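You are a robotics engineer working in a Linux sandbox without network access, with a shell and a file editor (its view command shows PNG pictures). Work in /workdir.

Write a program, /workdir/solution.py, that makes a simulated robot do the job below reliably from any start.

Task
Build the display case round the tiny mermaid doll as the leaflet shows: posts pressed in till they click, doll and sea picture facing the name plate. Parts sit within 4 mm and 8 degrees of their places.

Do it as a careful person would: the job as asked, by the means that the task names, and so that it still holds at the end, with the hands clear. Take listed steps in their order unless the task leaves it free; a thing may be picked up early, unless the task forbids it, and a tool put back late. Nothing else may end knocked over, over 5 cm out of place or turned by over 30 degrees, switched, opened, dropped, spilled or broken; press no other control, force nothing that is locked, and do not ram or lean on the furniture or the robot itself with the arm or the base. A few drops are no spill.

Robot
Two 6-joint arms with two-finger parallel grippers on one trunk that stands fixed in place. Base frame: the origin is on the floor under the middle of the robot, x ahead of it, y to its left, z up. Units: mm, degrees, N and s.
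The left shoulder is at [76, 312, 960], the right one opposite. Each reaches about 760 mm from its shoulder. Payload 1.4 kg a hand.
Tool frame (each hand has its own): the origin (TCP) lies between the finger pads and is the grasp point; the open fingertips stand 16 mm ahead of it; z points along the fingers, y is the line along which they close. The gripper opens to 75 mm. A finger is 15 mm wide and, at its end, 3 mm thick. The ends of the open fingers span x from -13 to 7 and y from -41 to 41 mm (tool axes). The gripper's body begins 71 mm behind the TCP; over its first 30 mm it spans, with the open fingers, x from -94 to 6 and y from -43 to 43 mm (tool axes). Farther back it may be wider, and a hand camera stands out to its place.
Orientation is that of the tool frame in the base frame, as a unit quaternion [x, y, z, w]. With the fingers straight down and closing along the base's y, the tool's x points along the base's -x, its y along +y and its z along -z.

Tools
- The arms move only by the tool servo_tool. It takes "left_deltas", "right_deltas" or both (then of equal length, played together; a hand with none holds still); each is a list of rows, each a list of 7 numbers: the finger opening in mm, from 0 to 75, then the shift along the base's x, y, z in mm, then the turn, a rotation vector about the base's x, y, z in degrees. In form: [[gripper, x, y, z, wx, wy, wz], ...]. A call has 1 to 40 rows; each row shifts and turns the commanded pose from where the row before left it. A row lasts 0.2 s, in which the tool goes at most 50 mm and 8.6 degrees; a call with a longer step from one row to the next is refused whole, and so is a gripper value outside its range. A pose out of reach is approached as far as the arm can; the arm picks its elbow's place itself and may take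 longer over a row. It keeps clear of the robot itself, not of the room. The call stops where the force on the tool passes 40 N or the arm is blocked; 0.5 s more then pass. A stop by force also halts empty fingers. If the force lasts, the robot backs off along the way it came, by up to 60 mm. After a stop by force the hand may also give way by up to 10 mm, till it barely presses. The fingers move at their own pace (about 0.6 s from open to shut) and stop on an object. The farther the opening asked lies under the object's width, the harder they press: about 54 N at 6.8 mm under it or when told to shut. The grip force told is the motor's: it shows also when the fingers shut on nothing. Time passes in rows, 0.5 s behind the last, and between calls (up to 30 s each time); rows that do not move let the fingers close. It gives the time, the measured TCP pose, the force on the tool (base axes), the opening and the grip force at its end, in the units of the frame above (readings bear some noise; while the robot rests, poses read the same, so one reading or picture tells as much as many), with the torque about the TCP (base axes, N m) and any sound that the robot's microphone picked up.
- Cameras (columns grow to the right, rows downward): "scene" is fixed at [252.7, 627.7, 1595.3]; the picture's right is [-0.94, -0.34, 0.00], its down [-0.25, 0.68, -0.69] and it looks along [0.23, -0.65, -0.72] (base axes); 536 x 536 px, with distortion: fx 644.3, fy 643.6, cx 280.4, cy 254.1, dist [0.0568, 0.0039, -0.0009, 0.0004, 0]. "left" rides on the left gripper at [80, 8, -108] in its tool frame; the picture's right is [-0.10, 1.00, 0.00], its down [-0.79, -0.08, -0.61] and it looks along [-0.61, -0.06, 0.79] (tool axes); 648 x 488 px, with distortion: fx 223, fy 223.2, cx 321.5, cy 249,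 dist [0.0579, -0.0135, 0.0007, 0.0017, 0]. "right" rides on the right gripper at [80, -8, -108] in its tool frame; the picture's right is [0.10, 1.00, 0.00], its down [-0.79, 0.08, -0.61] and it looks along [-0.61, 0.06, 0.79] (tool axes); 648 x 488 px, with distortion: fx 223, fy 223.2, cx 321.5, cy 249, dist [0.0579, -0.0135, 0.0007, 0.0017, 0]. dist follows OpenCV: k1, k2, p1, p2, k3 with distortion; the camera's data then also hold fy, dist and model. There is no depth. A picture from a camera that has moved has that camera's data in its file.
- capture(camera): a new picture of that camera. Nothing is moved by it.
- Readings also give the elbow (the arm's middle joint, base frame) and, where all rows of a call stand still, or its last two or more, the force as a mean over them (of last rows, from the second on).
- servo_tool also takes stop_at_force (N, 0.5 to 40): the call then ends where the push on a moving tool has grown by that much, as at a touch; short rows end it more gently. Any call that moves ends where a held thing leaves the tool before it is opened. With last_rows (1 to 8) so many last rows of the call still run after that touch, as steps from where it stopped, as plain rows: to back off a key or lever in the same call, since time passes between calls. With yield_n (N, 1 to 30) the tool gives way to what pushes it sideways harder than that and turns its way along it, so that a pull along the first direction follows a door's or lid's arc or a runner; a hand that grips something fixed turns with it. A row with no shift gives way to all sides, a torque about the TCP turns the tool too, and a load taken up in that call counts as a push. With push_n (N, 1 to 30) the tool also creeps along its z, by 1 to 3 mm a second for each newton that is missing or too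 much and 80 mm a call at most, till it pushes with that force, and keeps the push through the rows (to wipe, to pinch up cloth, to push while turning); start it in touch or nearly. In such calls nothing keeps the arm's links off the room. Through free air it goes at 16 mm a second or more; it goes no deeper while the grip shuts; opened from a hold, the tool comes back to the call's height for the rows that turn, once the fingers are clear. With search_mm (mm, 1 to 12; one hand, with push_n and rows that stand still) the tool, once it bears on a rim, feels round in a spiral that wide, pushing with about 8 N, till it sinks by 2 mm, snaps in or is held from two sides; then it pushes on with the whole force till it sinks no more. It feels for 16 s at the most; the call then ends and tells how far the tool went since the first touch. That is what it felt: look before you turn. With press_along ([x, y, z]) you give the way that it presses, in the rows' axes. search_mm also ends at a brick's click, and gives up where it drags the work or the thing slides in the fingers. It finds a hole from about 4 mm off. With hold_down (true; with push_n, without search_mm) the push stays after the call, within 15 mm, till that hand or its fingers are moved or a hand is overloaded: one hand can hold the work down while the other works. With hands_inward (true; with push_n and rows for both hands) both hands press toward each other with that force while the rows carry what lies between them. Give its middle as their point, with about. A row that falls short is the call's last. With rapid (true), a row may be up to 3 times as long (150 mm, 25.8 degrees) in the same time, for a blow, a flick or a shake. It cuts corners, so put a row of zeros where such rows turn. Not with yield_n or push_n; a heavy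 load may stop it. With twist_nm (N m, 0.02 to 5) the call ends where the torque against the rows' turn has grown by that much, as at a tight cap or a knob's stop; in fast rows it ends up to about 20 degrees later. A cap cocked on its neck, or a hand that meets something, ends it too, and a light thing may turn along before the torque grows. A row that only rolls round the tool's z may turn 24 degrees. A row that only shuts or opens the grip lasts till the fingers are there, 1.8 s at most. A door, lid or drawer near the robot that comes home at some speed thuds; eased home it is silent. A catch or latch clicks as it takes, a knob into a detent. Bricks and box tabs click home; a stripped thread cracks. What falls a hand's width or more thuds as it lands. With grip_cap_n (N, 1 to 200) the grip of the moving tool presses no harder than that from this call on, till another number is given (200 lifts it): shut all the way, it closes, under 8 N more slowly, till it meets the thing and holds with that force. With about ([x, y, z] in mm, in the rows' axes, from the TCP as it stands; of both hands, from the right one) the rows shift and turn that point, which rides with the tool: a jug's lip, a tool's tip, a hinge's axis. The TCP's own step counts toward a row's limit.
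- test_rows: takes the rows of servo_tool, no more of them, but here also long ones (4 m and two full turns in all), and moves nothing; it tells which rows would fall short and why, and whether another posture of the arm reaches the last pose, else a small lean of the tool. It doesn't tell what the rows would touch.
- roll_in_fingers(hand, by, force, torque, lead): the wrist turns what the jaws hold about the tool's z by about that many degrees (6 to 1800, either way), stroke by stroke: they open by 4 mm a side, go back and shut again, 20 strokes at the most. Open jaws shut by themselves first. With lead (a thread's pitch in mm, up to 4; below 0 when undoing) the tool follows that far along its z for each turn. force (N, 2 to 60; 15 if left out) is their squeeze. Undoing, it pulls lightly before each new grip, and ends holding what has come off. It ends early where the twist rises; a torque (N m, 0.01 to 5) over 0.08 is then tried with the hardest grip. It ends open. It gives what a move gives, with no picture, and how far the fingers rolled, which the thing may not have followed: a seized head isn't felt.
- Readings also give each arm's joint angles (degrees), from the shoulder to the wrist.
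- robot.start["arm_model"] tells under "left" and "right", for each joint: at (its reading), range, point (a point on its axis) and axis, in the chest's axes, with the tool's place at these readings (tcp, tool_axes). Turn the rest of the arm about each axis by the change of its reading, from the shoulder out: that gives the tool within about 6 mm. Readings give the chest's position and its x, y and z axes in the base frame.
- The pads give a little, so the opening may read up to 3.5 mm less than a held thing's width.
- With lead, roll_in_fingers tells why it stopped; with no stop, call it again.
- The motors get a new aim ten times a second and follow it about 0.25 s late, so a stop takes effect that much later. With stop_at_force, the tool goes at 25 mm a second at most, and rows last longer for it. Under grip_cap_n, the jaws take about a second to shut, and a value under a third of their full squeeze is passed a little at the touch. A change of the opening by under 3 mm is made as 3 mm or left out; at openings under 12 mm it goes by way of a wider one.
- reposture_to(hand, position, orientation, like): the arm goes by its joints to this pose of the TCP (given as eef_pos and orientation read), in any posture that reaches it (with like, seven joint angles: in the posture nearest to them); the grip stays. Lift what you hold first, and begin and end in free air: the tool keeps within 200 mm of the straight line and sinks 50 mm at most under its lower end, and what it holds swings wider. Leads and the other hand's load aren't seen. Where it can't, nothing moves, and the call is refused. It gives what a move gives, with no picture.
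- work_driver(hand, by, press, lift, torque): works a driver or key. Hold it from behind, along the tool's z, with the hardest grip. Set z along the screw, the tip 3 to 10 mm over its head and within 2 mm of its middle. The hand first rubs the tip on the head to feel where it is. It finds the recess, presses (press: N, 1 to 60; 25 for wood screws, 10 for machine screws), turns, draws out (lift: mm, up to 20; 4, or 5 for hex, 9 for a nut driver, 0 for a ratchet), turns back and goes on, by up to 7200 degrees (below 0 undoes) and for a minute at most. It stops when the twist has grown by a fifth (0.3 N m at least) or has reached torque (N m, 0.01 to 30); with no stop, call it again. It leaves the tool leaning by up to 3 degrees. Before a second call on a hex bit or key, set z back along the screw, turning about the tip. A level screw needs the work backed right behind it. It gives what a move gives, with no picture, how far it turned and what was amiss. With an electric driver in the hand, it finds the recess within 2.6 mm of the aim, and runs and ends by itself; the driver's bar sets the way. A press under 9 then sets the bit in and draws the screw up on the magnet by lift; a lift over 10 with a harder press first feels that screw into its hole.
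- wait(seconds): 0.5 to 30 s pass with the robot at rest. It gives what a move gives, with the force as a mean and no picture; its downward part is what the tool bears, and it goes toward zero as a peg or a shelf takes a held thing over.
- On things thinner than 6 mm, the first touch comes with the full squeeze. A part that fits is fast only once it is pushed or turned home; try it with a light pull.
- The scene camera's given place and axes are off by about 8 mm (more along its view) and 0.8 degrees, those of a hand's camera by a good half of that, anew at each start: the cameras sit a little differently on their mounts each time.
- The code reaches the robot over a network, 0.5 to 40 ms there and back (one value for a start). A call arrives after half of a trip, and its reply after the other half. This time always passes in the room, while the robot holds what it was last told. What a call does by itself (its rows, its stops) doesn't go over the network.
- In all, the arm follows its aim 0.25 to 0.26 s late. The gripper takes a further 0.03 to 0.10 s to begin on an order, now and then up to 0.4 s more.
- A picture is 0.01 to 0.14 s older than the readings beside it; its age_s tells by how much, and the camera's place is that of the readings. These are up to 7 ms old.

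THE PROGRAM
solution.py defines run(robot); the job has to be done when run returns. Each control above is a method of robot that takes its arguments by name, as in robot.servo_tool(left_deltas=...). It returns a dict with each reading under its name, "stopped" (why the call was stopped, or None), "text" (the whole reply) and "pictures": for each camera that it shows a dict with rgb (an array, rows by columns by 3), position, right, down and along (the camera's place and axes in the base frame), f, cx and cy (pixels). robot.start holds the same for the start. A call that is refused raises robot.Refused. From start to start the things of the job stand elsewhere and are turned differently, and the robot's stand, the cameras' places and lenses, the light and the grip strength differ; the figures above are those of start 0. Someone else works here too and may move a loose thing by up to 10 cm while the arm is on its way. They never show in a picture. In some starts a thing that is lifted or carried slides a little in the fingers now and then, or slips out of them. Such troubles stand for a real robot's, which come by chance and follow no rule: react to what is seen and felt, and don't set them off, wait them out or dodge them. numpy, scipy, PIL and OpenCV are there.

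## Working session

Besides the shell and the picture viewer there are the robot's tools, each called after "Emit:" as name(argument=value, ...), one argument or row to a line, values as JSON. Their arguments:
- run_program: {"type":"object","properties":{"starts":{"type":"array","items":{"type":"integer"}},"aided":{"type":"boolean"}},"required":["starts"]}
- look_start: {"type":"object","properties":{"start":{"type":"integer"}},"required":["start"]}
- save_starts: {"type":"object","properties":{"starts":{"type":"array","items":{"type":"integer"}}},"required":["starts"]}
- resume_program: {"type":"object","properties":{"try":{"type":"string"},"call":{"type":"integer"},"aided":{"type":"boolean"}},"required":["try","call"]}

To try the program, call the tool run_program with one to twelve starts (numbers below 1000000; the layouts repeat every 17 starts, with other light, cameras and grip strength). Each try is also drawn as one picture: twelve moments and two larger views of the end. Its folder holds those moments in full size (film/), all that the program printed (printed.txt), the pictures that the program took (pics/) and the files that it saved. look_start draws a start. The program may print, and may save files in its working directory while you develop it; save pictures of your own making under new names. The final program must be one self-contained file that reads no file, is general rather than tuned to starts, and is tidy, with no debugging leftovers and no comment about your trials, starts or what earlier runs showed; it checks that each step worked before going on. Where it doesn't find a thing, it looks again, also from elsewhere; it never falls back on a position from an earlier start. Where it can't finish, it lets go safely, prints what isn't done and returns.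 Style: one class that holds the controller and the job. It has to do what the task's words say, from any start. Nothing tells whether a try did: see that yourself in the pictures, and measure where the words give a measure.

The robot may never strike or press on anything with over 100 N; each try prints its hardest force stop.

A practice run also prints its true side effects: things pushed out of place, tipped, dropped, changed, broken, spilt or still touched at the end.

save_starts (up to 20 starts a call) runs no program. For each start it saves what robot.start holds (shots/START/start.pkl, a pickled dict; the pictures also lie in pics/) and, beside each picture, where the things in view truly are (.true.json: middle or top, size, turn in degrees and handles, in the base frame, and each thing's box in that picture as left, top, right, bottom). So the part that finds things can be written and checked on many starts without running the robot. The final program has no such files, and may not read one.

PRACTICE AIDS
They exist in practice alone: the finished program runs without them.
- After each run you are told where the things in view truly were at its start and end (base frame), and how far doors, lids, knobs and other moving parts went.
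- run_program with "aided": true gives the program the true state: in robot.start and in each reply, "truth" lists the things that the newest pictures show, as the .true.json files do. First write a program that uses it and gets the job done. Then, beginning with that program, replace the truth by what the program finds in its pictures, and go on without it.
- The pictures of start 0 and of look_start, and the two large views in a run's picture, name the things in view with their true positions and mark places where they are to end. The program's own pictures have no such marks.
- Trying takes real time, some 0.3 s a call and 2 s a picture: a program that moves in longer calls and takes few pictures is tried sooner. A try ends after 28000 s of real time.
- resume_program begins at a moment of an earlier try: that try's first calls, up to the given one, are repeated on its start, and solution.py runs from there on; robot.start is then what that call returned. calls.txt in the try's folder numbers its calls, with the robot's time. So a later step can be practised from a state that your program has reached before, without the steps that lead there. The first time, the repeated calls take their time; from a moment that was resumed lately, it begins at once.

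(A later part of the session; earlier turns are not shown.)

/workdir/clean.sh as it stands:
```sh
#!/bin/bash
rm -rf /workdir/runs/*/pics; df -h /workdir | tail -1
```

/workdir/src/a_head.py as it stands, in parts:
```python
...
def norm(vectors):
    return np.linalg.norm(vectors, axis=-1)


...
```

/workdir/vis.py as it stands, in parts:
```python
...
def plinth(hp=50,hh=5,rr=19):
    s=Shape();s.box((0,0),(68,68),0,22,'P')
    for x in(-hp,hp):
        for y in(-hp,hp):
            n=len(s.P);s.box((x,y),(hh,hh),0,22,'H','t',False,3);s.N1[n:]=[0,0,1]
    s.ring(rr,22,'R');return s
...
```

View /workdir/runs/036_start79/film.png

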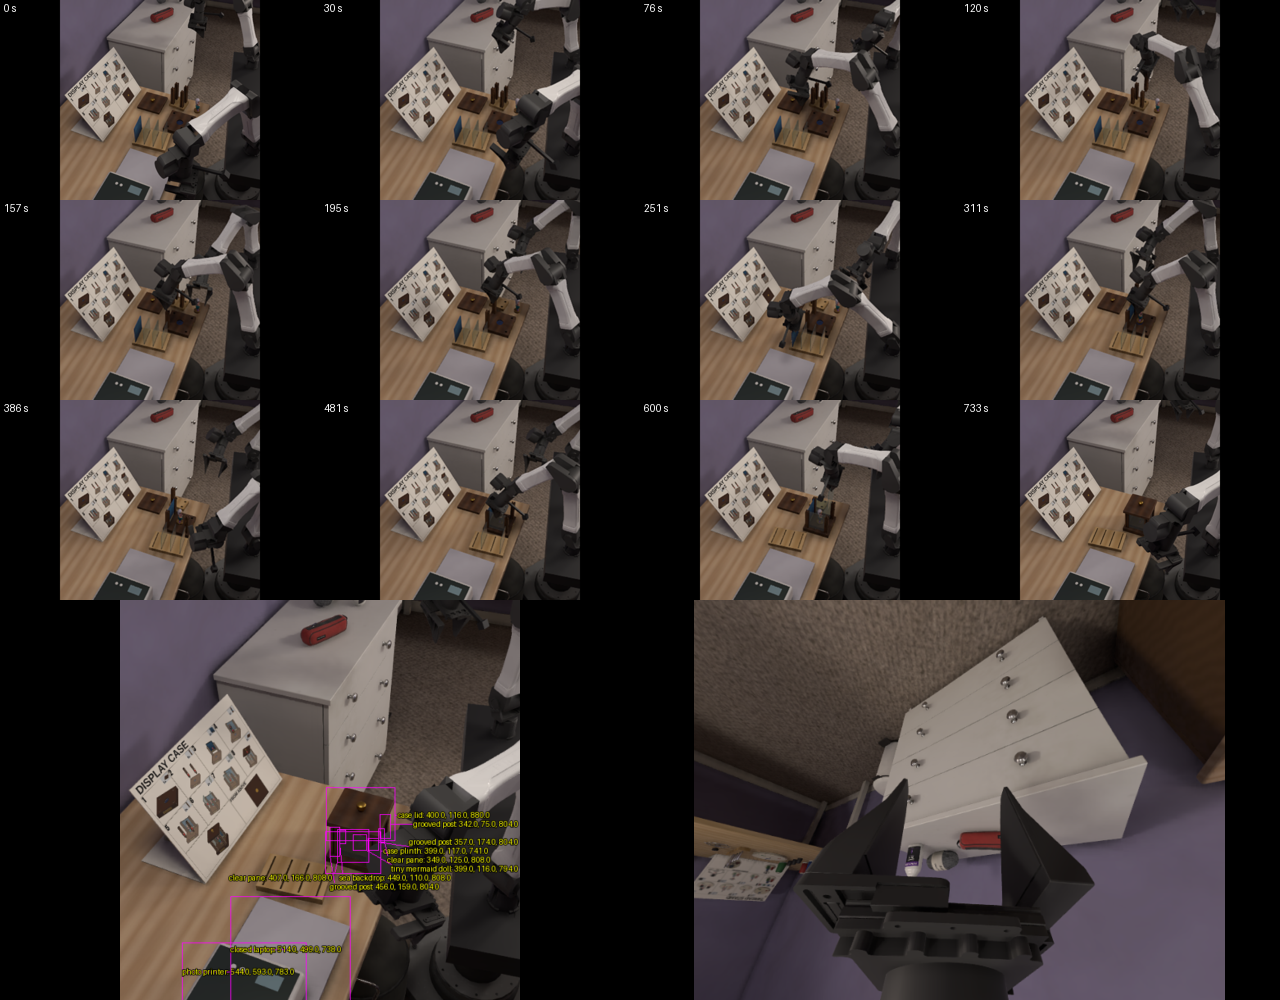

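```bash
cd /workdir && cat > endv.py <<'EOF'
"""endv.py RUN : sheet of the last hand pictures (and those just before the lid) of each try of a run"""
import sys,glob,cv2,numpy as np
rows=[]
for d in sorted(glob.glob(f'runs/{sys.argv[1]}_start*')):
    if len(sys.argv)>2 and d.split('start')[1] not in sys.argv[2:]: continue
    ps=sorted(glob.glob(d+'/pics/*_left.png')+glob.glob(d+'/pics/*_right.png'))
    print(d,len(ps),ps[-4:])
EOF
python3 endv.py 036; ls runs/036_start79/pics | tail -12; tail -30 runs/036_start79/calls.txt
```

```text
runs/036_start75 213 ['runs/036_start75/pics/555_left.png', 'runs/036_start75/pics/556_right.png', 'runs/036_start75/pics/560_left.png', 'runs/036_start75/pics/561_right.png']
runs/036_start76 260 ['runs/036_start76/pics/677_left.png', 'runs/036_start76/pics/678_right.png', 'runs/036_start76/pics/682_left.png', 'runs/036_start76/pics/683_right.png']
runs/036_start77 235 ['runs/036_start77/pics/633_left.png', 'runs/036_start77/pics/634_right.png', 'runs/036_start77/pics/638_left.png', 'runs/036_start77/pics/639_right.png']
runs/036_start78 217 ['runs/036_start78/pics/580_left.png', 'runs/036_start78/pics/581_right.png', 'runs/036_start78/pics/585_left.png', 'runs/036_start78/pics/586_right.png']
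runs/036_start79 275 ['runs/036_start79/pics/692_left.png', 'runs/036_start79/pics/693_right.png', 'runs/036_start79/pics/697_left.png', 'runs/036_start79/pics/698_right.png']
runs/036_start80 268 ['runs/036_start80/pics/729_left.png', 'runs/036_start80/pics/730_right.png', 'runs/036_start80/pics/734_left.png', 'runs/036_start80/pics/735_right.png']
682_left.json
682_left.png
683_right.json
683_right.png
692_left.json
692_left.png
693_right.json
693_right.png
697_left.json
697_left.png
698_right.json
698_right.png
628 702.3 s servo_tool
629 703.2 s servo_tool
630 704.2 s servo_tool
631 704.2 s capture
632 704.2 s capture
633 705.4 s servo_tool
634 706.4 s servo_tool
635 707.3 s servo_tool
636 708.2 s servo_tool
637 709.1 s servo_tool
638 710.0 s servo_tool
639 710.0 s capture
640 710.0 s capture
641 711.3 s servo_tool
642 712.2 s servo_tool
643 713.1 s servo_tool
644 714.1 s servo_tool
645 715.0 s servo_tool
646 715.9 s servo_tool
647 716.8 s servo_tool
648 718.1 s servo_tool
649 718.1 s capture
650 718.2 s capture
651 719.6 s servo_tool
652 720.6 s servo_tool
653 722.7 s servo_tool
654 722.7 s capture
655 722.7 s capture
656 727.1 s servo_tool
657 733.1 s servo_tool
```

```bash
cd /workdir && cat > endv.py <<'EOF'
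"""endv.py RUN [starts] : sheet of each try's last hand pictures, before the lid is on and after"""
import sys,glob,cv2,numpy as np
rows=[]
for d in sorted(glob.glob(f'runs/{sys.argv[1]}_start*')):
    s=d.split('start')[1]
    if len(sys.argv)>2 and s not in sys.argv[2:]: continue
    ps=sorted(glob.glob(d+'/pics/*_left.png')+glob.glob(d+'/pics/*_right.png'),key=lambda p:int(p.split('/')[-1].split('_')[0]))
    row=[]
    for p in ps[-12:-10]+ps[-2:]:
        im=cv2.imread(p)[20:400,110:540].copy(); cv2.putText(im,s+' '+p.split('/')[-1],(4,16),0,0.5,(0,255,255),1); row.append(im)
    rows.append(np.hstack(row))
cv2.imwrite('v/a.png',np.vstack(rows))
EOF
python3 endv.py 036 76 79 80
```

```text
(no output)
```

View /workdir/v/a.png

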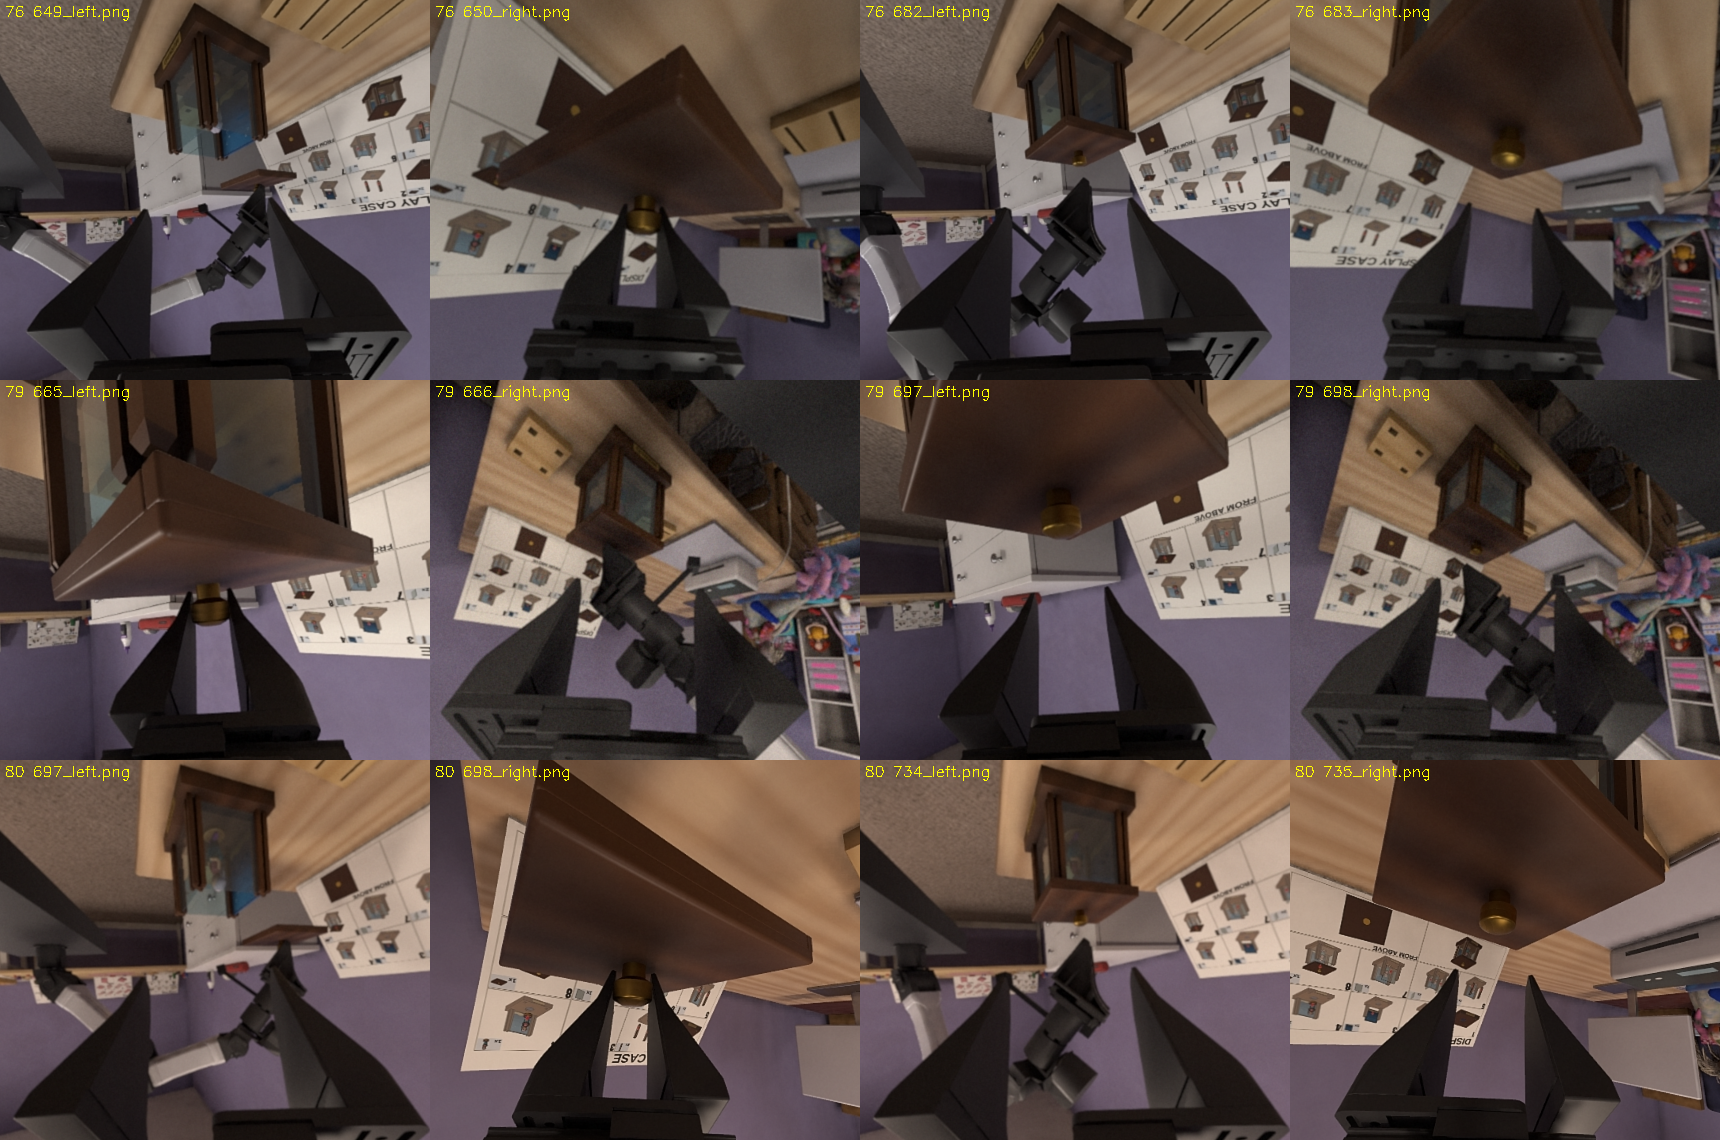

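```bash
cd /workdir && ./clean.sh
```

```text
/dev/vda        252G   15G   67G  18% /
```

Emit:
run_program(
  starts=[81,82,83,84,85,86],
)

```text
start 81: the program ran to its end; ended at 697 s after 588 calls; force stops 0; side effects: none; picture: runs/037_start81/film.png
truly, at the start (base frame, mm): case plinth middle [434.0, -60.0, 741.0], turned -99.0 degrees; sea backdrop middle [543.0, 97.0, 791.0], turned -97.0 degrees; clear pane middle [498.0, 102.0, 791.0], turned -97.0 degrees; clear pane middle [454.0, 108.0, 791.0], turned -97.0 degrees; clear pane middle [409.0, 114.0, 791.0], turned -97.0 degrees; tiny mermaid doll middle [355.0, -170.0, 778.0], turned -45.0 degrees; case lid middle [612.0, -183.0, 749.0], turned -99.0 degrees; grooved post middle [433.0, -171.0, 800.0], turned -102.0 degrees; grooved post middle [488.0, -183.0, 800.0], turned -102.0 degrees; grooved post middle [424.0, -214.0, 800.0], turned -102.0 degrees; grooved post middle [479.0, -226.0, 800.0], turned -102.0 degrees; post block middle [456.0, -199.0, 739.0], turned -102.0 degrees; photo printer middle [579.0, 416.0, 783.0], turned -9.0 degrees; closed laptop middle [550.0, 322.0, 738.0], turned -9.0 degrees; slotted block middle [476.0, 105.0, 740.0], turned -97.0 degrees; mermaid doll middle [511.0, 761.0, 866.0], turned -9.0 degrees
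truly, at the end (base frame, mm): case plinth middle [434.0, -60.0, 741.0], turned -99.0 degrees; sea backdrop middle [484.0, -68.0, 808.0], turned -99.0 degrees; clear pane middle [442.0, -11.0, 808.0], turned -9.0 degrees; clear pane middle [426.0, -109.0, 808.0], turned 171.0 degrees; clear pane middle [385.0, -52.0, 808.0], turned -99.0 degrees; tiny mermaid doll middle [434.0, -59.0, 794.0], turned -98.0 degrees; case lid middle [433.0, -60.0, 880.0], turned -99.0 degrees; grooved post middle [475.0, -117.0, 804.0], turned -100.0 degrees; grooved post middle [392.0, -3.0, 804.0], turned -99.0 degrees; grooved post middle [491.0, -18.0, 804.0], turned 171.0 degrees; grooved post middle [377.0, -101.0, 804.0], turned -99.0 degrees
The display case is built.

start 82: the program ran to its end; ended at 732 s after 662 calls; force stops 0; side effects: none; picture: runs/037_start82/film.png
truly, at the start (base frame, mm): case plinth middle [434.0, 81.0, 741.0], turned -99.0 degrees; sea backdrop middle [545.0, 244.0, 791.0], turned -97.0 degrees; clear pane middle [500.0, 250.0, 791.0], turned -97.0 degrees; clear pane middle [456.0, 256.0, 791.0], turned -97.0 degrees; clear pane middle [411.0, 262.0, 791.0], turned -97.0 degrees; tiny mermaid doll middle [363.0, -43.0, 778.0], turned -69.0 degrees; case lid middle [612.0, -42.0, 749.0], turned -99.0 degrees; grooved post middle [441.0, -35.0, 800.0], turned -90.0 degrees; grooved post middle [497.0, -35.0, 800.0], turned -90.0 degrees; grooved post middle [441.0, -79.0, 800.0], turned -90.0 degrees; grooved post middle [497.0, -79.0, 800.0], turned -90.0 degrees; slotted block middle [478.0, 253.0, 740.0], turned -97.0 degrees; post block middle [469.0, -57.0, 739.0], turned -90.0 degrees; closed laptop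 middle [550.0, 464.0, 738.0], turned -9.0 degrees
truly, at the end (base frame, mm): case plinth middle [434.0, 82.0, 741.0], turned -99.0 degrees; sea backdrop middle [484.0, 74.0, 808.0], turned -99.0 degrees; clear pane middle [442.0, 131.0, 808.0], turned -9.0 degrees; clear pane middle [426.0, 32.0, 808.0], turned -9.0 degrees; clear pane middle [384.0, 90.0, 808.0], turned -99.0 degrees; tiny mermaid doll middle [433.0, 82.0, 794.0], turned -100.0 degrees; case lid middle [434.0, 82.0, 880.0], turned -99.0 degrees; grooved post middle [491.0, 123.0, 804.0], turned -9.0 degrees; grooved post middle [377.0, 40.0, 804.0], turned -8.0 degrees; grooved post middle [475.0, 24.0, 804.0], turned -9.0 degrees; grooved post middle [392.0, 139.0, 804.0], turned -99.0 degrees; photo printer middle [579.0, 557.0, 783.0], turned -9.0 degrees; closed laptop middle [550.0, 464.0, 738.0], turned -9.0 degrees; slotted block middle [476.0, 252.0, 740.0], turned -96.0 degrees
The display case is built.

start 83: the program ran to its end; ended at 714 s after 653 calls; force stops 0; side effects: none; picture: runs/037_start83/film.png
truly, at the start (base frame, mm): case plinth middle [436.0, 80.0, 741.0], turned -101.0 degrees; sea backdrop middle [566.0, 238.0, 791.0], turned -94.0 degrees; clear pane middle [521.0, 242.0, 791.0], turned -94.0 degrees; clear pane middle [476.0, 245.0, 791.0], turned -94.0 degrees; clear pane middle [431.0, 248.0, 791.0], turned -94.0 degrees; tiny mermaid doll middle [346.0, -78.0, 778.0], turned 128.0 degrees; case lid middle [612.0, -42.0, 749.0], turned -99.0 degrees; grooved post middle [436.0, -33.0, 800.0], turned -97.0 degrees; grooved post middle [492.0, -40.0, 800.0], turned -97.0 degrees; grooved post middle [430.0, -76.0, 800.0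], turned -97.0 degrees; grooved post middle [486.0, -83.0, 800.0], turned -97.0 degrees; slotted block middle [498.0, 243.0, 740.0], turned -94.0 degrees; post block middle [461.0, -58.0, 739.0], turned -97.0 degrees; closed laptop middle [550.0, 464.0, 738.0], turned -9.0 degrees
truly, at the end (base frame, mm): case plinth middle [436.0, 79.0, 741.0], turned -101.0 degrees; sea backdrop middle [486.0, 71.0, 808.0], turned -100.0 degrees; clear pane middle [446.0, 128.0, 808.0], turned 169.0 degrees; clear pane middle [427.0, 30.0, 808.0], turned -11.0 degrees; clear pane middle [387.0, 89.0, 808.0], turned -101.0 degrees; tiny mermaid doll middle [437.0, 79.0, 794.0], turned -100.0 degrees; case lid middle [436.0, 79.0, 880.0], turned -101.0 degrees; grooved post middle [495.0, 119.0, 804.0], turned -10.0 degrees; grooved post middle [378.0, 40.0, 804.0], turned -11.0 degrees; grooved post middle [476.0, 21.0, 804.0], turned -101.0 degrees; grooved post middle [397.0, 138.0, 804.0], turned -101.0 degrees; photo printer middle [579.0, 557.0, 783.0], turned -9.0 degrees; closed laptop middle [550.0, 464.0, 738.0], turned -9.0 degrees
The display case is built.

start 84: the program ran to its end; ended at 795 s after 706 calls; force stops 0; side effects: none; picture: runs/037_start84/film.png
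truly, at the start (base frame, mm): case plinth middle [399.0, 264.0, 741.0], turned -54.0 degrees; sea backdrop middle [403.0, 484.0, 791.0], turned -44.0 degrees; clear pane middle [372.0, 451.0, 791.0], turned -44.0 degrees; clear pane middle [341.0, 419.0, 791.0], turned -44.0 degrees; clear pane middle [310.0, 386.0, 791.0], turned -44.0 degrees; tiny mermaid doll middle [432.0, 126.0, 778.0], turned -21.0 degrees; case lid middle [612.0, 303.0, 749.0], turned -54.0 degrees; grooved post middle [483.0, 187.0, 800.0], turned -54.0 degrees; grooved post middle [528.0, 220.0, 800.0], turned -54.0 degrees; grooved post middle [509.0, 151.0, 800.0], turned -54.0 degrees; grooved post middle [554.0, 184.0, 800.0], turned -54.0 degrees; slotted block middle [357.0, 435.0, 740.0], turned -44.0 degrees; closed laptop middle [211.0, 616.0, 738.0], turned 36.0 degrees; photo printer middle [165.0, 704.0, 783.0], turned 36.0 degrees; post block middle [518.0, 185.0, 739.0], turned -54.0 degrees; display case leaflet middle [711.0, 513.0, 863.0], turned -58.0 degrees
truly, at the end (base frame, mm): case plinth middle [399.0, 264.0, 741.0], turned -54.0 degrees; sea backdrop middle [440.0, 294.0, 808.0], turned -54.0 degrees; clear pane middle [429.0, 223.0, 808.0], turned 36.0 degrees; clear pane middle [370.0, 304.0, 808.0], turned 36.0 degrees; clear pane middle [359.0, 234.0, 808.0], turned -54.0 degrees; tiny mermaid doll middle [400.0, 264.0, 794.0], turned -55.0 degrees; case lid middle [400.0, 264.0, 880.0], turned -54.0 degrees; grooved post middle [469.0, 253.0, 804.0], turned 36.0 degrees; grooved post middle [388.0, 195.0, 804.0], turned -54.0 degrees; grooved post middle [410.0, 334.0, 804.0], turned 35.0 degrees; grooved post middle [329.0, 275.0, 804.0], turned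 -55.0 degrees; closed laptop middle [211.0, 616.0, 738.0], turned 36.0 degrees; slotted block middle [357.0, 435.0, 740.0], turned -44.0 degrees; photo printer middle [165.0, 704.0, 783.0], turned 36.0 degrees
The display case is built.

start 85: the program ran to its end; ended at 700 s after 662 calls; force stops 0; side effects: none; picture: runs/037_start85/film.png
truly, at the start (base frame, mm): case plinth middle [434.0, 11.0, 741.0], turned -99.0 degrees; sea backdrop middle [563.0, 155.0, 791.0], turned -97.0 degrees; clear pane middle [518.0, 160.0, 791.0], turned -97.0 degrees; clear pane middle [474.0, 165.0, 791.0], turned -97.0 degrees; clear pane middle [429.0, 171.0, 791.0], turned -97.0 degrees; tiny mermaid doll middle [354.0, -130.0, 778.0], turned -67.0 degrees; case lid middle [612.0, -112.0, 749.0], turned -99.0 degrees; grooved post middle [452.0, -93.0, 800.0], turned -89.0 degrees; grooved post middle [508.0, -92.0, 800.0], turned -89.0 degrees; grooved post middle [453.0, -137.0, 800.0], turned -89.0 degrees; grooved post middle [509.0, -136.0, 800.0], turned -89.0 degrees; photo printer middle [579.0, 487.0, 783.0], turned -9.0 degrees; closed laptop middle [550.0, 393.0, 738.0], turned -9.0 degrees
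truly, at the end (base frame, mm): case plinth middle [434.0, 11.0, 741.0], turned -99.0 degrees; sea backdrop middle [484.0, 3.0, 808.0], turned -99.0 degrees; clear pane middle [441.0, 61.0, 808.0], turned -9.0 degrees; clear pane middle [426.0, -38.0, 808.0], turned -9.0 degrees; clear pane middle [385.0, 19.0, 808.0], turned -99.0 degrees; tiny mermaid doll middle [434.0, 11.0, 794.0], turned -99.0 degrees; case lid middle [434.0, 11.0, 880.0], turned -99.0 degrees; grooved post middle [491.0, 53.0, 804.0], turned -9.0 degrees; grooved post middle [377.0, -31.0, 804.0], turned -99.0 degrees; grooved post middle [475.0, -46.0, 804.0], turned -100.0 degrees; grooved post middle [392.0, 68.0, 804.0], turned -99.0 degrees; photo printer middle [579.0, 487.0, 783.0], turned -9.0 degrees; closed laptop middle [550.0, 393.0, 738.0], turned -9.0 degrees
The display case is built.

start 86: the program ran to its end; ended at 802 s after 717 calls; force stops 0; side effects: none; picture: runs/037_start86/film.png
truly, at the start (base frame, mm): case plinth middle [434.0, 82.0, 741.0], turned -99.0 degrees; sea backdrop middle [563.0, 211.0, 791.0], turned -110.0 degrees; clear pane middle [521.0, 227.0, 791.0], turned -110.0 degrees; clear pane middle [479.0, 243.0, 791.0], turned -110.0 degrees; clear pane middle [437.0, 258.0, 791.0], turned -110.0 degrees; tiny mermaid doll middle [359.0, -36.0, 778.0], turned -67.0 degrees; case lid middle [612.0, -35.0, 749.0], turned -97.0 degrees; grooved post middle [438.0, -32.0, 800.0], turned -99.0 degrees; grooved post middle [493.0, -41.0, 800.0], turned -99.0 degrees; grooved post middle [431.0, -76.0, 800.0], turned -99.0 degrees; grooved post middle [486.0, -85.0, 800.0], turned -99.0 degrees; slotted block middle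 [500.0, 235.0, 740.0], turned -110.0 degrees; post block middle [462.0, -59.0, 739.0], turned -99.0 degrees; closed laptop middle [550.0, 464.0, 738.0], turned -9.0 degrees
truly, at the end (base frame, mm): case plinth middle [434.0, 82.0, 741.0], turned -99.0 degrees; sea backdrop middle [483.0, 74.0, 808.0], turned -99.0 degrees; clear pane middle [426.0, 33.0, 808.0], turned -9.0 degrees; clear pane middle [441.0, 131.0, 808.0], turned -9.0 degrees; clear pane middle [384.0, 90.0, 808.0], turned 81.0 degrees; tiny mermaid doll middle [434.0, 82.0, 794.0], turned -97.0 degrees; case lid middle [434.0, 82.0, 880.0], turned -99.0 degrees; grooved post middle [491.0, 123.0, 804.0], turned -9.0 degrees; grooved post middle [377.0, 40.0, 804.0], turned -8.0 degrees; grooved post middle [475.0, 24.0, 804.0], turned -8.0 degrees; grooved post middle [392.0, 139.0, 804.0], turned -99.0 degrees; photo printer middle [579.0, 558.0, 783.0], turned -9.0 degrees; closed laptop middle [550.0, 464.0, 738.0], turned -9.0 degrees
The display case is built.
```

```bash
cd /workdir && cat > meas.py <<'EOF'
"""End truth (x, y, z, yaw) as the tool told it, measured against the places on the plinth."""
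import numpy as np
END = {
75:"P 398 117 741 -99|B 448 109 808 -99|C 391 67 808 -9|C 406 166 808 -9|C 349 125 808 -99|D 399 117 794 -99|L 398 118 880 -99|G 440 60 804 -99|G 357 174 804 -8|G 456 158 804 -9|G 341 75 804 -9",
76:"P 434 82 741 -99|B 484 74 808 -99|C 441 131 808 -9|C 426 32 808 -9|C 385 90 808 -99|D 433 81 794 -100|L 433 82 880 -99|G 491 123 804 -9|G 377 40 804 -8|G 392 139 804 -98",
77:"P 399 264 741 -54|B 441 294 808 -54|C 370 304 808 36|C 429 224 808 36|C 359 235 808 -54|D 399 265 794 -54|L 400 264 880 -54|G 469 253 804 -54|G 388 194 804 -144|G 410 334 804 36|G 329 275 804 -54",
78:"P 434 11 741 -99|B 484 3 808 -99|C 426 -38 808 -9|C 441 60 808 -9|C 385 19 808 -99|D 434 10 794 -100|L 434 11 880 -99|G 491 52 804 -8|G 377 -31 804 -9|G 475 -46 804 -99|G 392 68 804 -99",
79:"P 399 117 741 -99|B 449 110 808 -99|C 407 166 808 -9|C 349 125 808 -99|D 399 116 794 -99|L 400 116 880 -99|G 342 75 804 -98|G 456 159 804 -9|G 357 174 804 -98",
80:"P 434 11 741 -99|B 484 3 808 -99|C 442 60 808 -9|C 426 -39 808 -9|C 385 19 808 -99|D 435 11 794 -101|L 434 11 880 -99|G 491 52 804 -9|G 377 -31 804 -9|G 475 -46 804 -97|G 392 68 804 -99",
81:"P 434 -60 741 -99|B 484 -68 808 -99|C 442 -11 808 -9|C 426 -109 808 171|C 385 -52 808 -99|D 434 -59 794 -98|L 433 -60 880 -99|G 475 -117 804 -100|G 392 -3 804 -99|G 491 -18 804 171|G 377 -101 804 -99",
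82:"P 434 82 741 -99|B 484 74 808 -99|C 442 131 808 -9|C 426 32 808 -9|C 384 90 808 -99|D 433 82 794 -100|L 434 82 880 -99|G 491 123 804 -9|G 377 40 804 -8|G 475 24 804 -9|G 392 139 804 -99",
83:"P 436 79 741 -101|B 486 71 808 -100|C 446 128 808 169|C 427 30 808 -11|C 387 89 808 -101|D 437 79 794 -100|L 436 79 880 -101|G 495 119 804 -10|G 378 40 804 -11|G 476 21 804 -101|G 397 138 804 -101",
84:"P 399 264 741 -54|B 440 294 808 -54|C 429 223 808 36|C 370 304 808 36|C 359 234 808 -54|D 400 264 794 -55|L 400 264 880 -54|G 469 253 804 36|G 388 195 804 -54|G 410 334 804 35|G 329 275 804 -55",
85:"P 434 11 741 -99|B 484 3 808 -99|C 441 61 808 -9|C 426 -38 808 -9|C 385 19 808 -99|D 434 11 794 -99|L 434 11 880 -99|G 491 53 804 -9|G 377 -31 804 -99|G 475 -46 804 -100|G 392 68 804 -99",
86:"P 434 82 741 -99|B 483 74 808 -99|C 426 33 808 -9|C 441 131 808 -9|C 384 90 808 81|D 434 82 794 -97|L 434 82 880 -99|G 491 123 804 -9|G 377 40 804 -8|G 475 24 804 -8|G 392 139 804 -99",
}
PLACES={'B':[(0,50,808,0,360)],'C':[(50,0,808,90,180),(-50,0,808,90,180),(0,-50,808,0,180)],'D':[(0,0,794,0,360)],'L':[(0,0,880,0,90)],
        'G':[(x,y,804,0,90) for x in(-50,50) for y in(-50,50)]}
for s,t in END.items():
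    rows=[(r.split()[0],*map(float,r.split()[1:])) for r in t.split('|')]
    _,px,py,_,a=rows[0]; c,n=np.cos(np.radians(a)),np.sin(np.radians(a)); worst=[]
    for k,x,y,z,w in rows[1:]:
        l=np.array([c*(x-px)+n*(y-py),-n*(x-px)+c*(y-py),z])
        worst.append(min((np.linalg.norm(l-p[:3]),abs((w-a-p[3]+p[4]/2)%p[4]-p[4]/2)) for p in PLACES[k]))
    print(s,len(worst),'parts listed; worst',np.max(worst,0).round(1))
EOF
python3 meas.py
python3 - <<'EOF'
import cv2,numpy as np,glob
ims=[]
for d in sorted(glob.glob('/workdir/runs/03[67]_start*')):
    im=cv2.imread(sorted(glob.glob(d+'/film/*.png'))[-1]); im=cv2.resize(im,(430,430)); cv2.putText(im,d[-2:],(5,20),0,0.7,(0,255,255),2); ims.append(im)
cv2.imwrite('/workdir/v/a.png',np.vstack([np.hstack(ims[k:k+4]) for k in (0,4,8)]))
EOF
grep -l "TRUE MOVE" runs/0[23]*/printed.txt | wc -l; grep -h -c "" /dev/null; grep "TRUE MOVE" runs/03[0-5]*/printed.txt | cut -c1-200 | head -40
```

```text
75 10 parts listed; worst [1. 1.]
76 9 parts listed; worst [1.4 1. ]
77 10 parts listed; worst [1.7 0. ]
78 10 parts listed; worst [1. 1.]
79 8 parts listed; worst [1.4 1. ]
80 10 parts listed; worst [1. 2.]
81 10 parts listed; worst [1. 1.]
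82 10 parts listed; worst [1. 1.]
83 10 parts listed; worst [1.8 1. ]
84 10 parts listed; worst [1. 1.]
85 10 parts listed; worst [1. 1.]
86 10 parts listed; worst [1. 2.]
0
0
```

View /workdir/v/a.png

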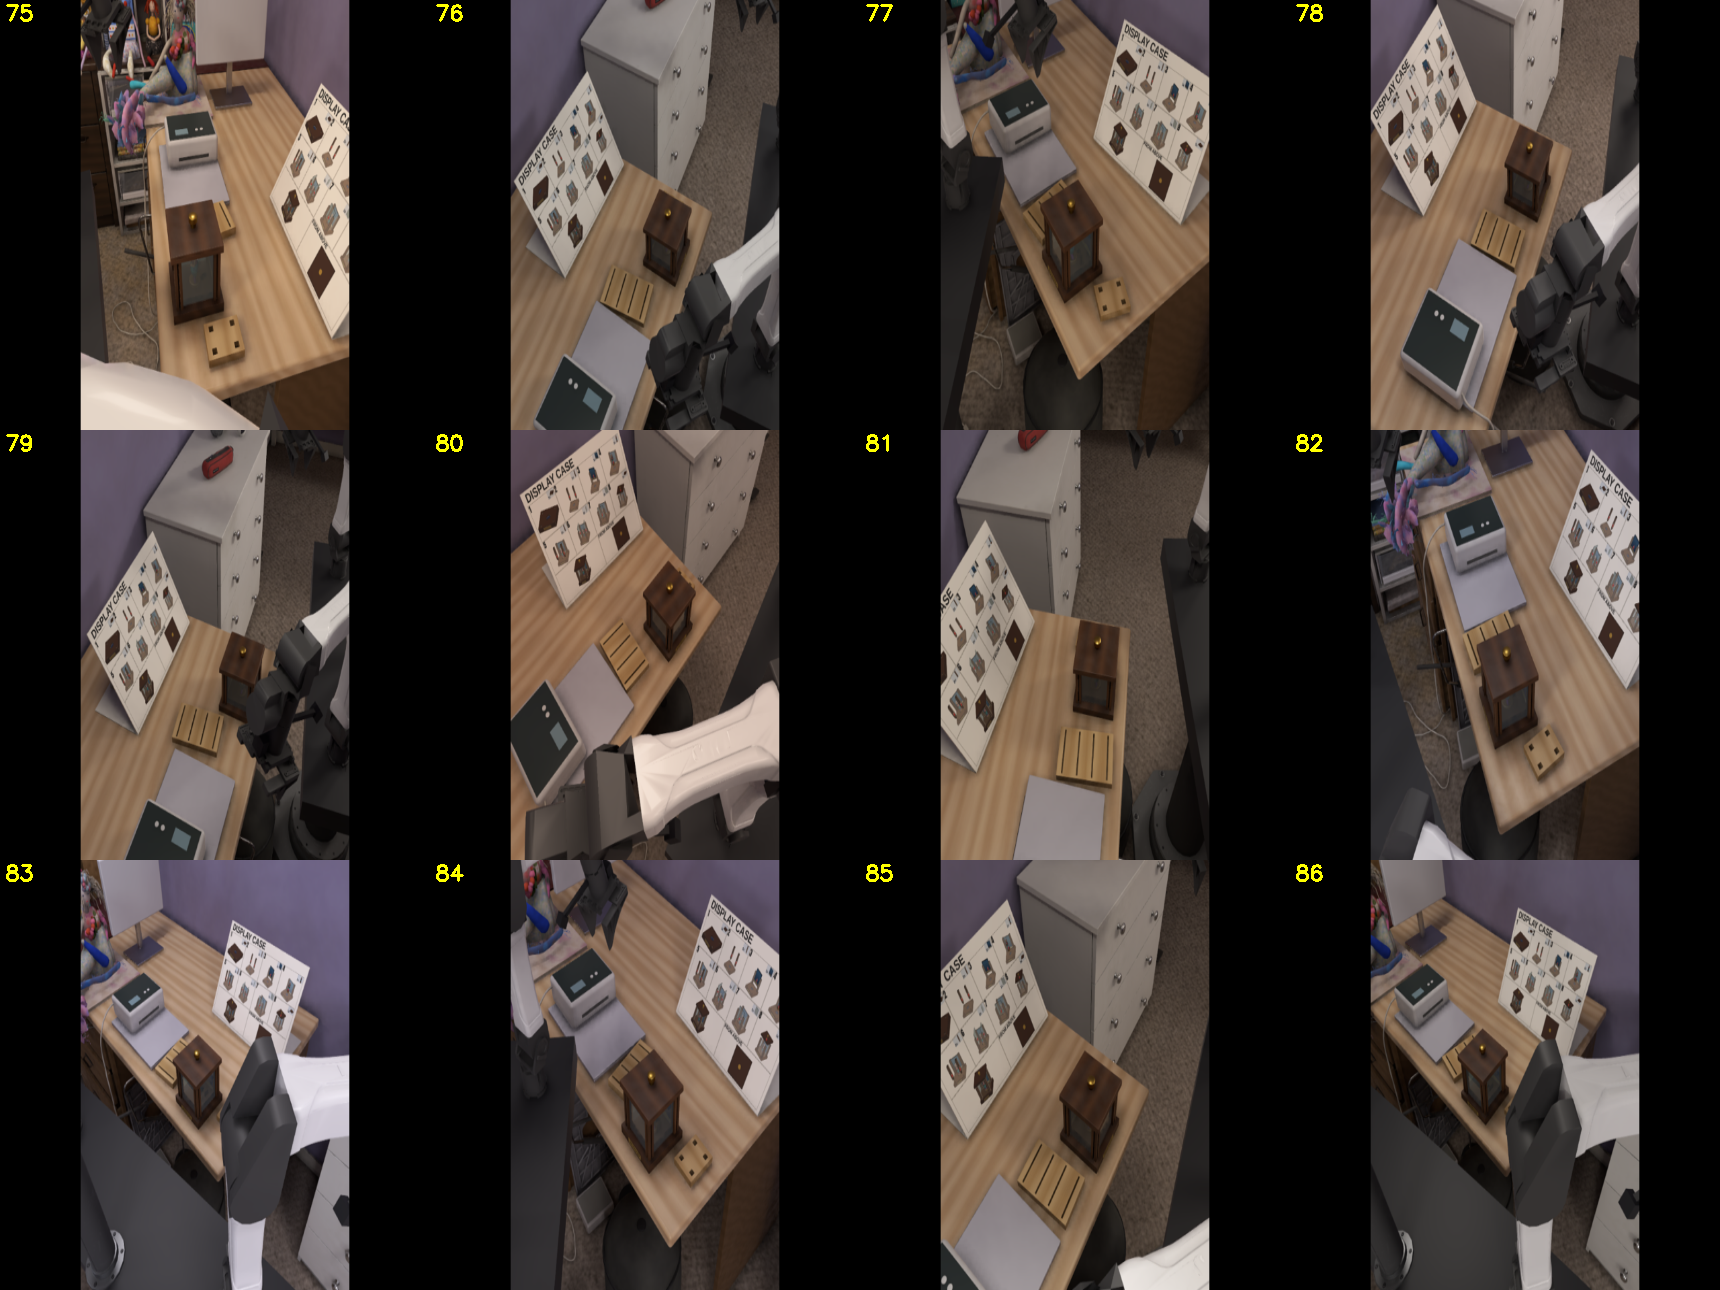

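```bash
cd /workdir && ./clean.sh; md5sum solution.py; python3 -c "print([s%17 for s in (17002,132212,340021,698892,944441,555555)])"; grep -n "TRUE" src/dev_base.py | cut -c1-220; ls runs/035_start66
```

```text
/dev/vda        252G   15G   67G  18% /
e84d53b083f0061cde312359e23c4789  solution.py
[2, 3, 4, 5, 6, 12]
28:                if o and norm(np.subtract(o['centre'], t['centre'])) > 6 and not any(a.held and TN[a.held.kind] == t["name"] or a.opening == 0 and not a.held for a in s.arms): say('TRUE MOVE', t['name'], o['centre'], 
calls.txt
ck_doll.pkl
ck_front_pane.pkl
ck_left_back_post.pkl
ck_left_front_post.pkl
ck_left_pane.pkl
ck_lid.pkl
ck_right_back_post.pkl
ck_right_front_post.pkl
ck_right_pane.pkl
ck_sea_backdrop.pkl
film
film.png
joints.txt
log.txt
printed.txt
shot001.pkl
shot002.pkl
shot003.pkl
shot004.pkl
shot005.pkl
shot006.pkl
shot007.pkl
shot008.pkl
shot009.pkl
shot010.pkl
shot011.pkl
shot012.pkl
shot013.pkl
shot014.pkl
shot015.pkl
shot016.pkl
shot017.pkl
shot018.pkl
shot019.pkl
shot020.pkl
shot021.pkl
shot022.pkl
shot023.pkl
shot024.pkl
shot025.pkl
shot026.pkl
shot027.pkl
shot028.pkl
shot029.pkl
shot030.pkl
shot031.pkl
shot032.pkl
shot033.pkl
shot034.pkl
shot035.pkl
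shot036.pkl
shot037.pkl
shot038.pkl
shot039.pkl
shot040.pkl
shot041.pkl
shot042.pkl
shot043.pkl
shot044.pkl
shot045.pkl
shot046.pkl
shot047.pkl
shot048.pkl
shot049.pkl
shot050.pkl
shot051.pkl
shot052.pkl
shot053.pkl
shot054.pkl
shot055.pkl
shot056.pkl
shot057.pkl
shot058.pkl
shot059.pkl
shot060.pkl
shot061.pkl
shot062.pkl
shot063.pkl
shot064.pkl
shot065.pkl
shot066.pkl
shot067.pkl
shot068.pkl
shot069.pkl
shot070.pkl
shot071.pkl
shot072.pkl
shot073.pkl
shot074.pkl
shot075.pkl
shot076.pkl
shot077.pkl
shot078.pkl
shot079.pkl
shot080.pkl
shot081.pkl
shot082.pkl
shot083.pkl
shot084.pkl
shot085.pkl
shot086.pkl
shot087.pkl
shot088.pkl
shot089.pkl
shot090.pkl
shot091.pkl
shot092.pkl
shot093.pkl
shot094.pkl
shot095.pkl
shot096.pkl
shot097.pkl
shot098.pkl
shot099.pkl
shot100.pkl
shot101.pkl
shot102.pkl
shot103.pkl
shot104.pkl
shot105.pkl
shot106.pkl
shot107.pkl
shot108.pkl
shot109.pkl
shot110.pkl
shot111.pkl
shot112.pkl
shot113.pkl
shot114.pkl
shot115.pkl
shot116.pkl
shot117.pkl
shot118.pkl
shot119.pkl
shot120.pkl
shot121.pkl
shot122.pkl
shot123.pkl
shot124.pkl
shot125.pkl
shot126.pkl
shot127.pkl
shot128.pkl
shot129.pkl
shot130.pkl
shot131.pkl
shot132.pkl
shot133.pkl
shot134.pkl
shot135.pkl
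shot136.pkl
shot137.pkl
shot138.pkl
shot139.pkl
shot140.pkl
shot141.pkl
shot142.pkl
shot143.pkl
shot144.pkl
shot145.pkl
shot146.pkl
shot147.pkl
shot148.pkl
shot149.pkl
shot150.pkl
shot151.pkl
shot152.pkl
shot153.pkl
shot154.pkl
shot155.pkl
shot156.pkl
shot157.pkl
shot158.pkl
shot159.pkl
shot160.pkl
shot161.pkl
shot162.pkl
shot163.pkl
shot164.pkl
shot165.pkl
shot166.pkl
shot167.pkl
shot168.pkl
shot169.pkl
shot170.pkl
shot171.pkl
shot172.pkl
shot173.pkl
shot174.pkl
shot175.pkl
shot176.pkl
shot177.pkl
shot178.pkl
shot179.pkl
shot180.pkl
shot181.pkl
shot182.pkl
shot183.pkl
shot184.pkl
shot185.pkl
shot186.pkl
shot187.pkl
shot188.pkl
shot189.pkl
shot190.pkl
shot191.pkl
shot192.pkl
shot193.pkl
shot194.pkl
shot195.pkl
shot196.pkl
shot197.pkl
shot198.pkl
shot199.pkl
shot200.pkl
shot201.pkl
shot202.pkl
shot203.pkl
shot204.pkl
shot205.pkl
shot206.pkl
shot207.pkl
shot208.pkl
shot209.pkl
shot210.pkl
shot211.pkl
shot212.pkl
shot213.pkl
shot214.pkl
shot215.pkl
shot216.pkl
shot217.pkl
shot218.pkl
shot219.pkl
shot220.pkl
shot221.pkl
shot222.pkl
shot223.pkl
shot224.pkl
shot225.pkl
shot226.pkl
shot227.pkl
shot228.pkl
shot229.pkl
shot230.pkl
shot231.pkl
shot232.pkl
shot233.pkl
shot234.pkl
shot235.pkl
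shot236.pkl
shot237.pkl
shot238.pkl
shot239.pkl
shot240.pkl
shot241.pkl
shot242.pkl
shot243.pkl
shot244.pkl
shot245.pkl
shot246.pkl
shot247.pkl
shot248.pkl
shot249.pkl
shot250.pkl
shot251.pkl
shot252.pkl
shot253.pkl
shot254.pkl
shot255.pkl
shot256.pkl
shot257.pkl
solution.py
```

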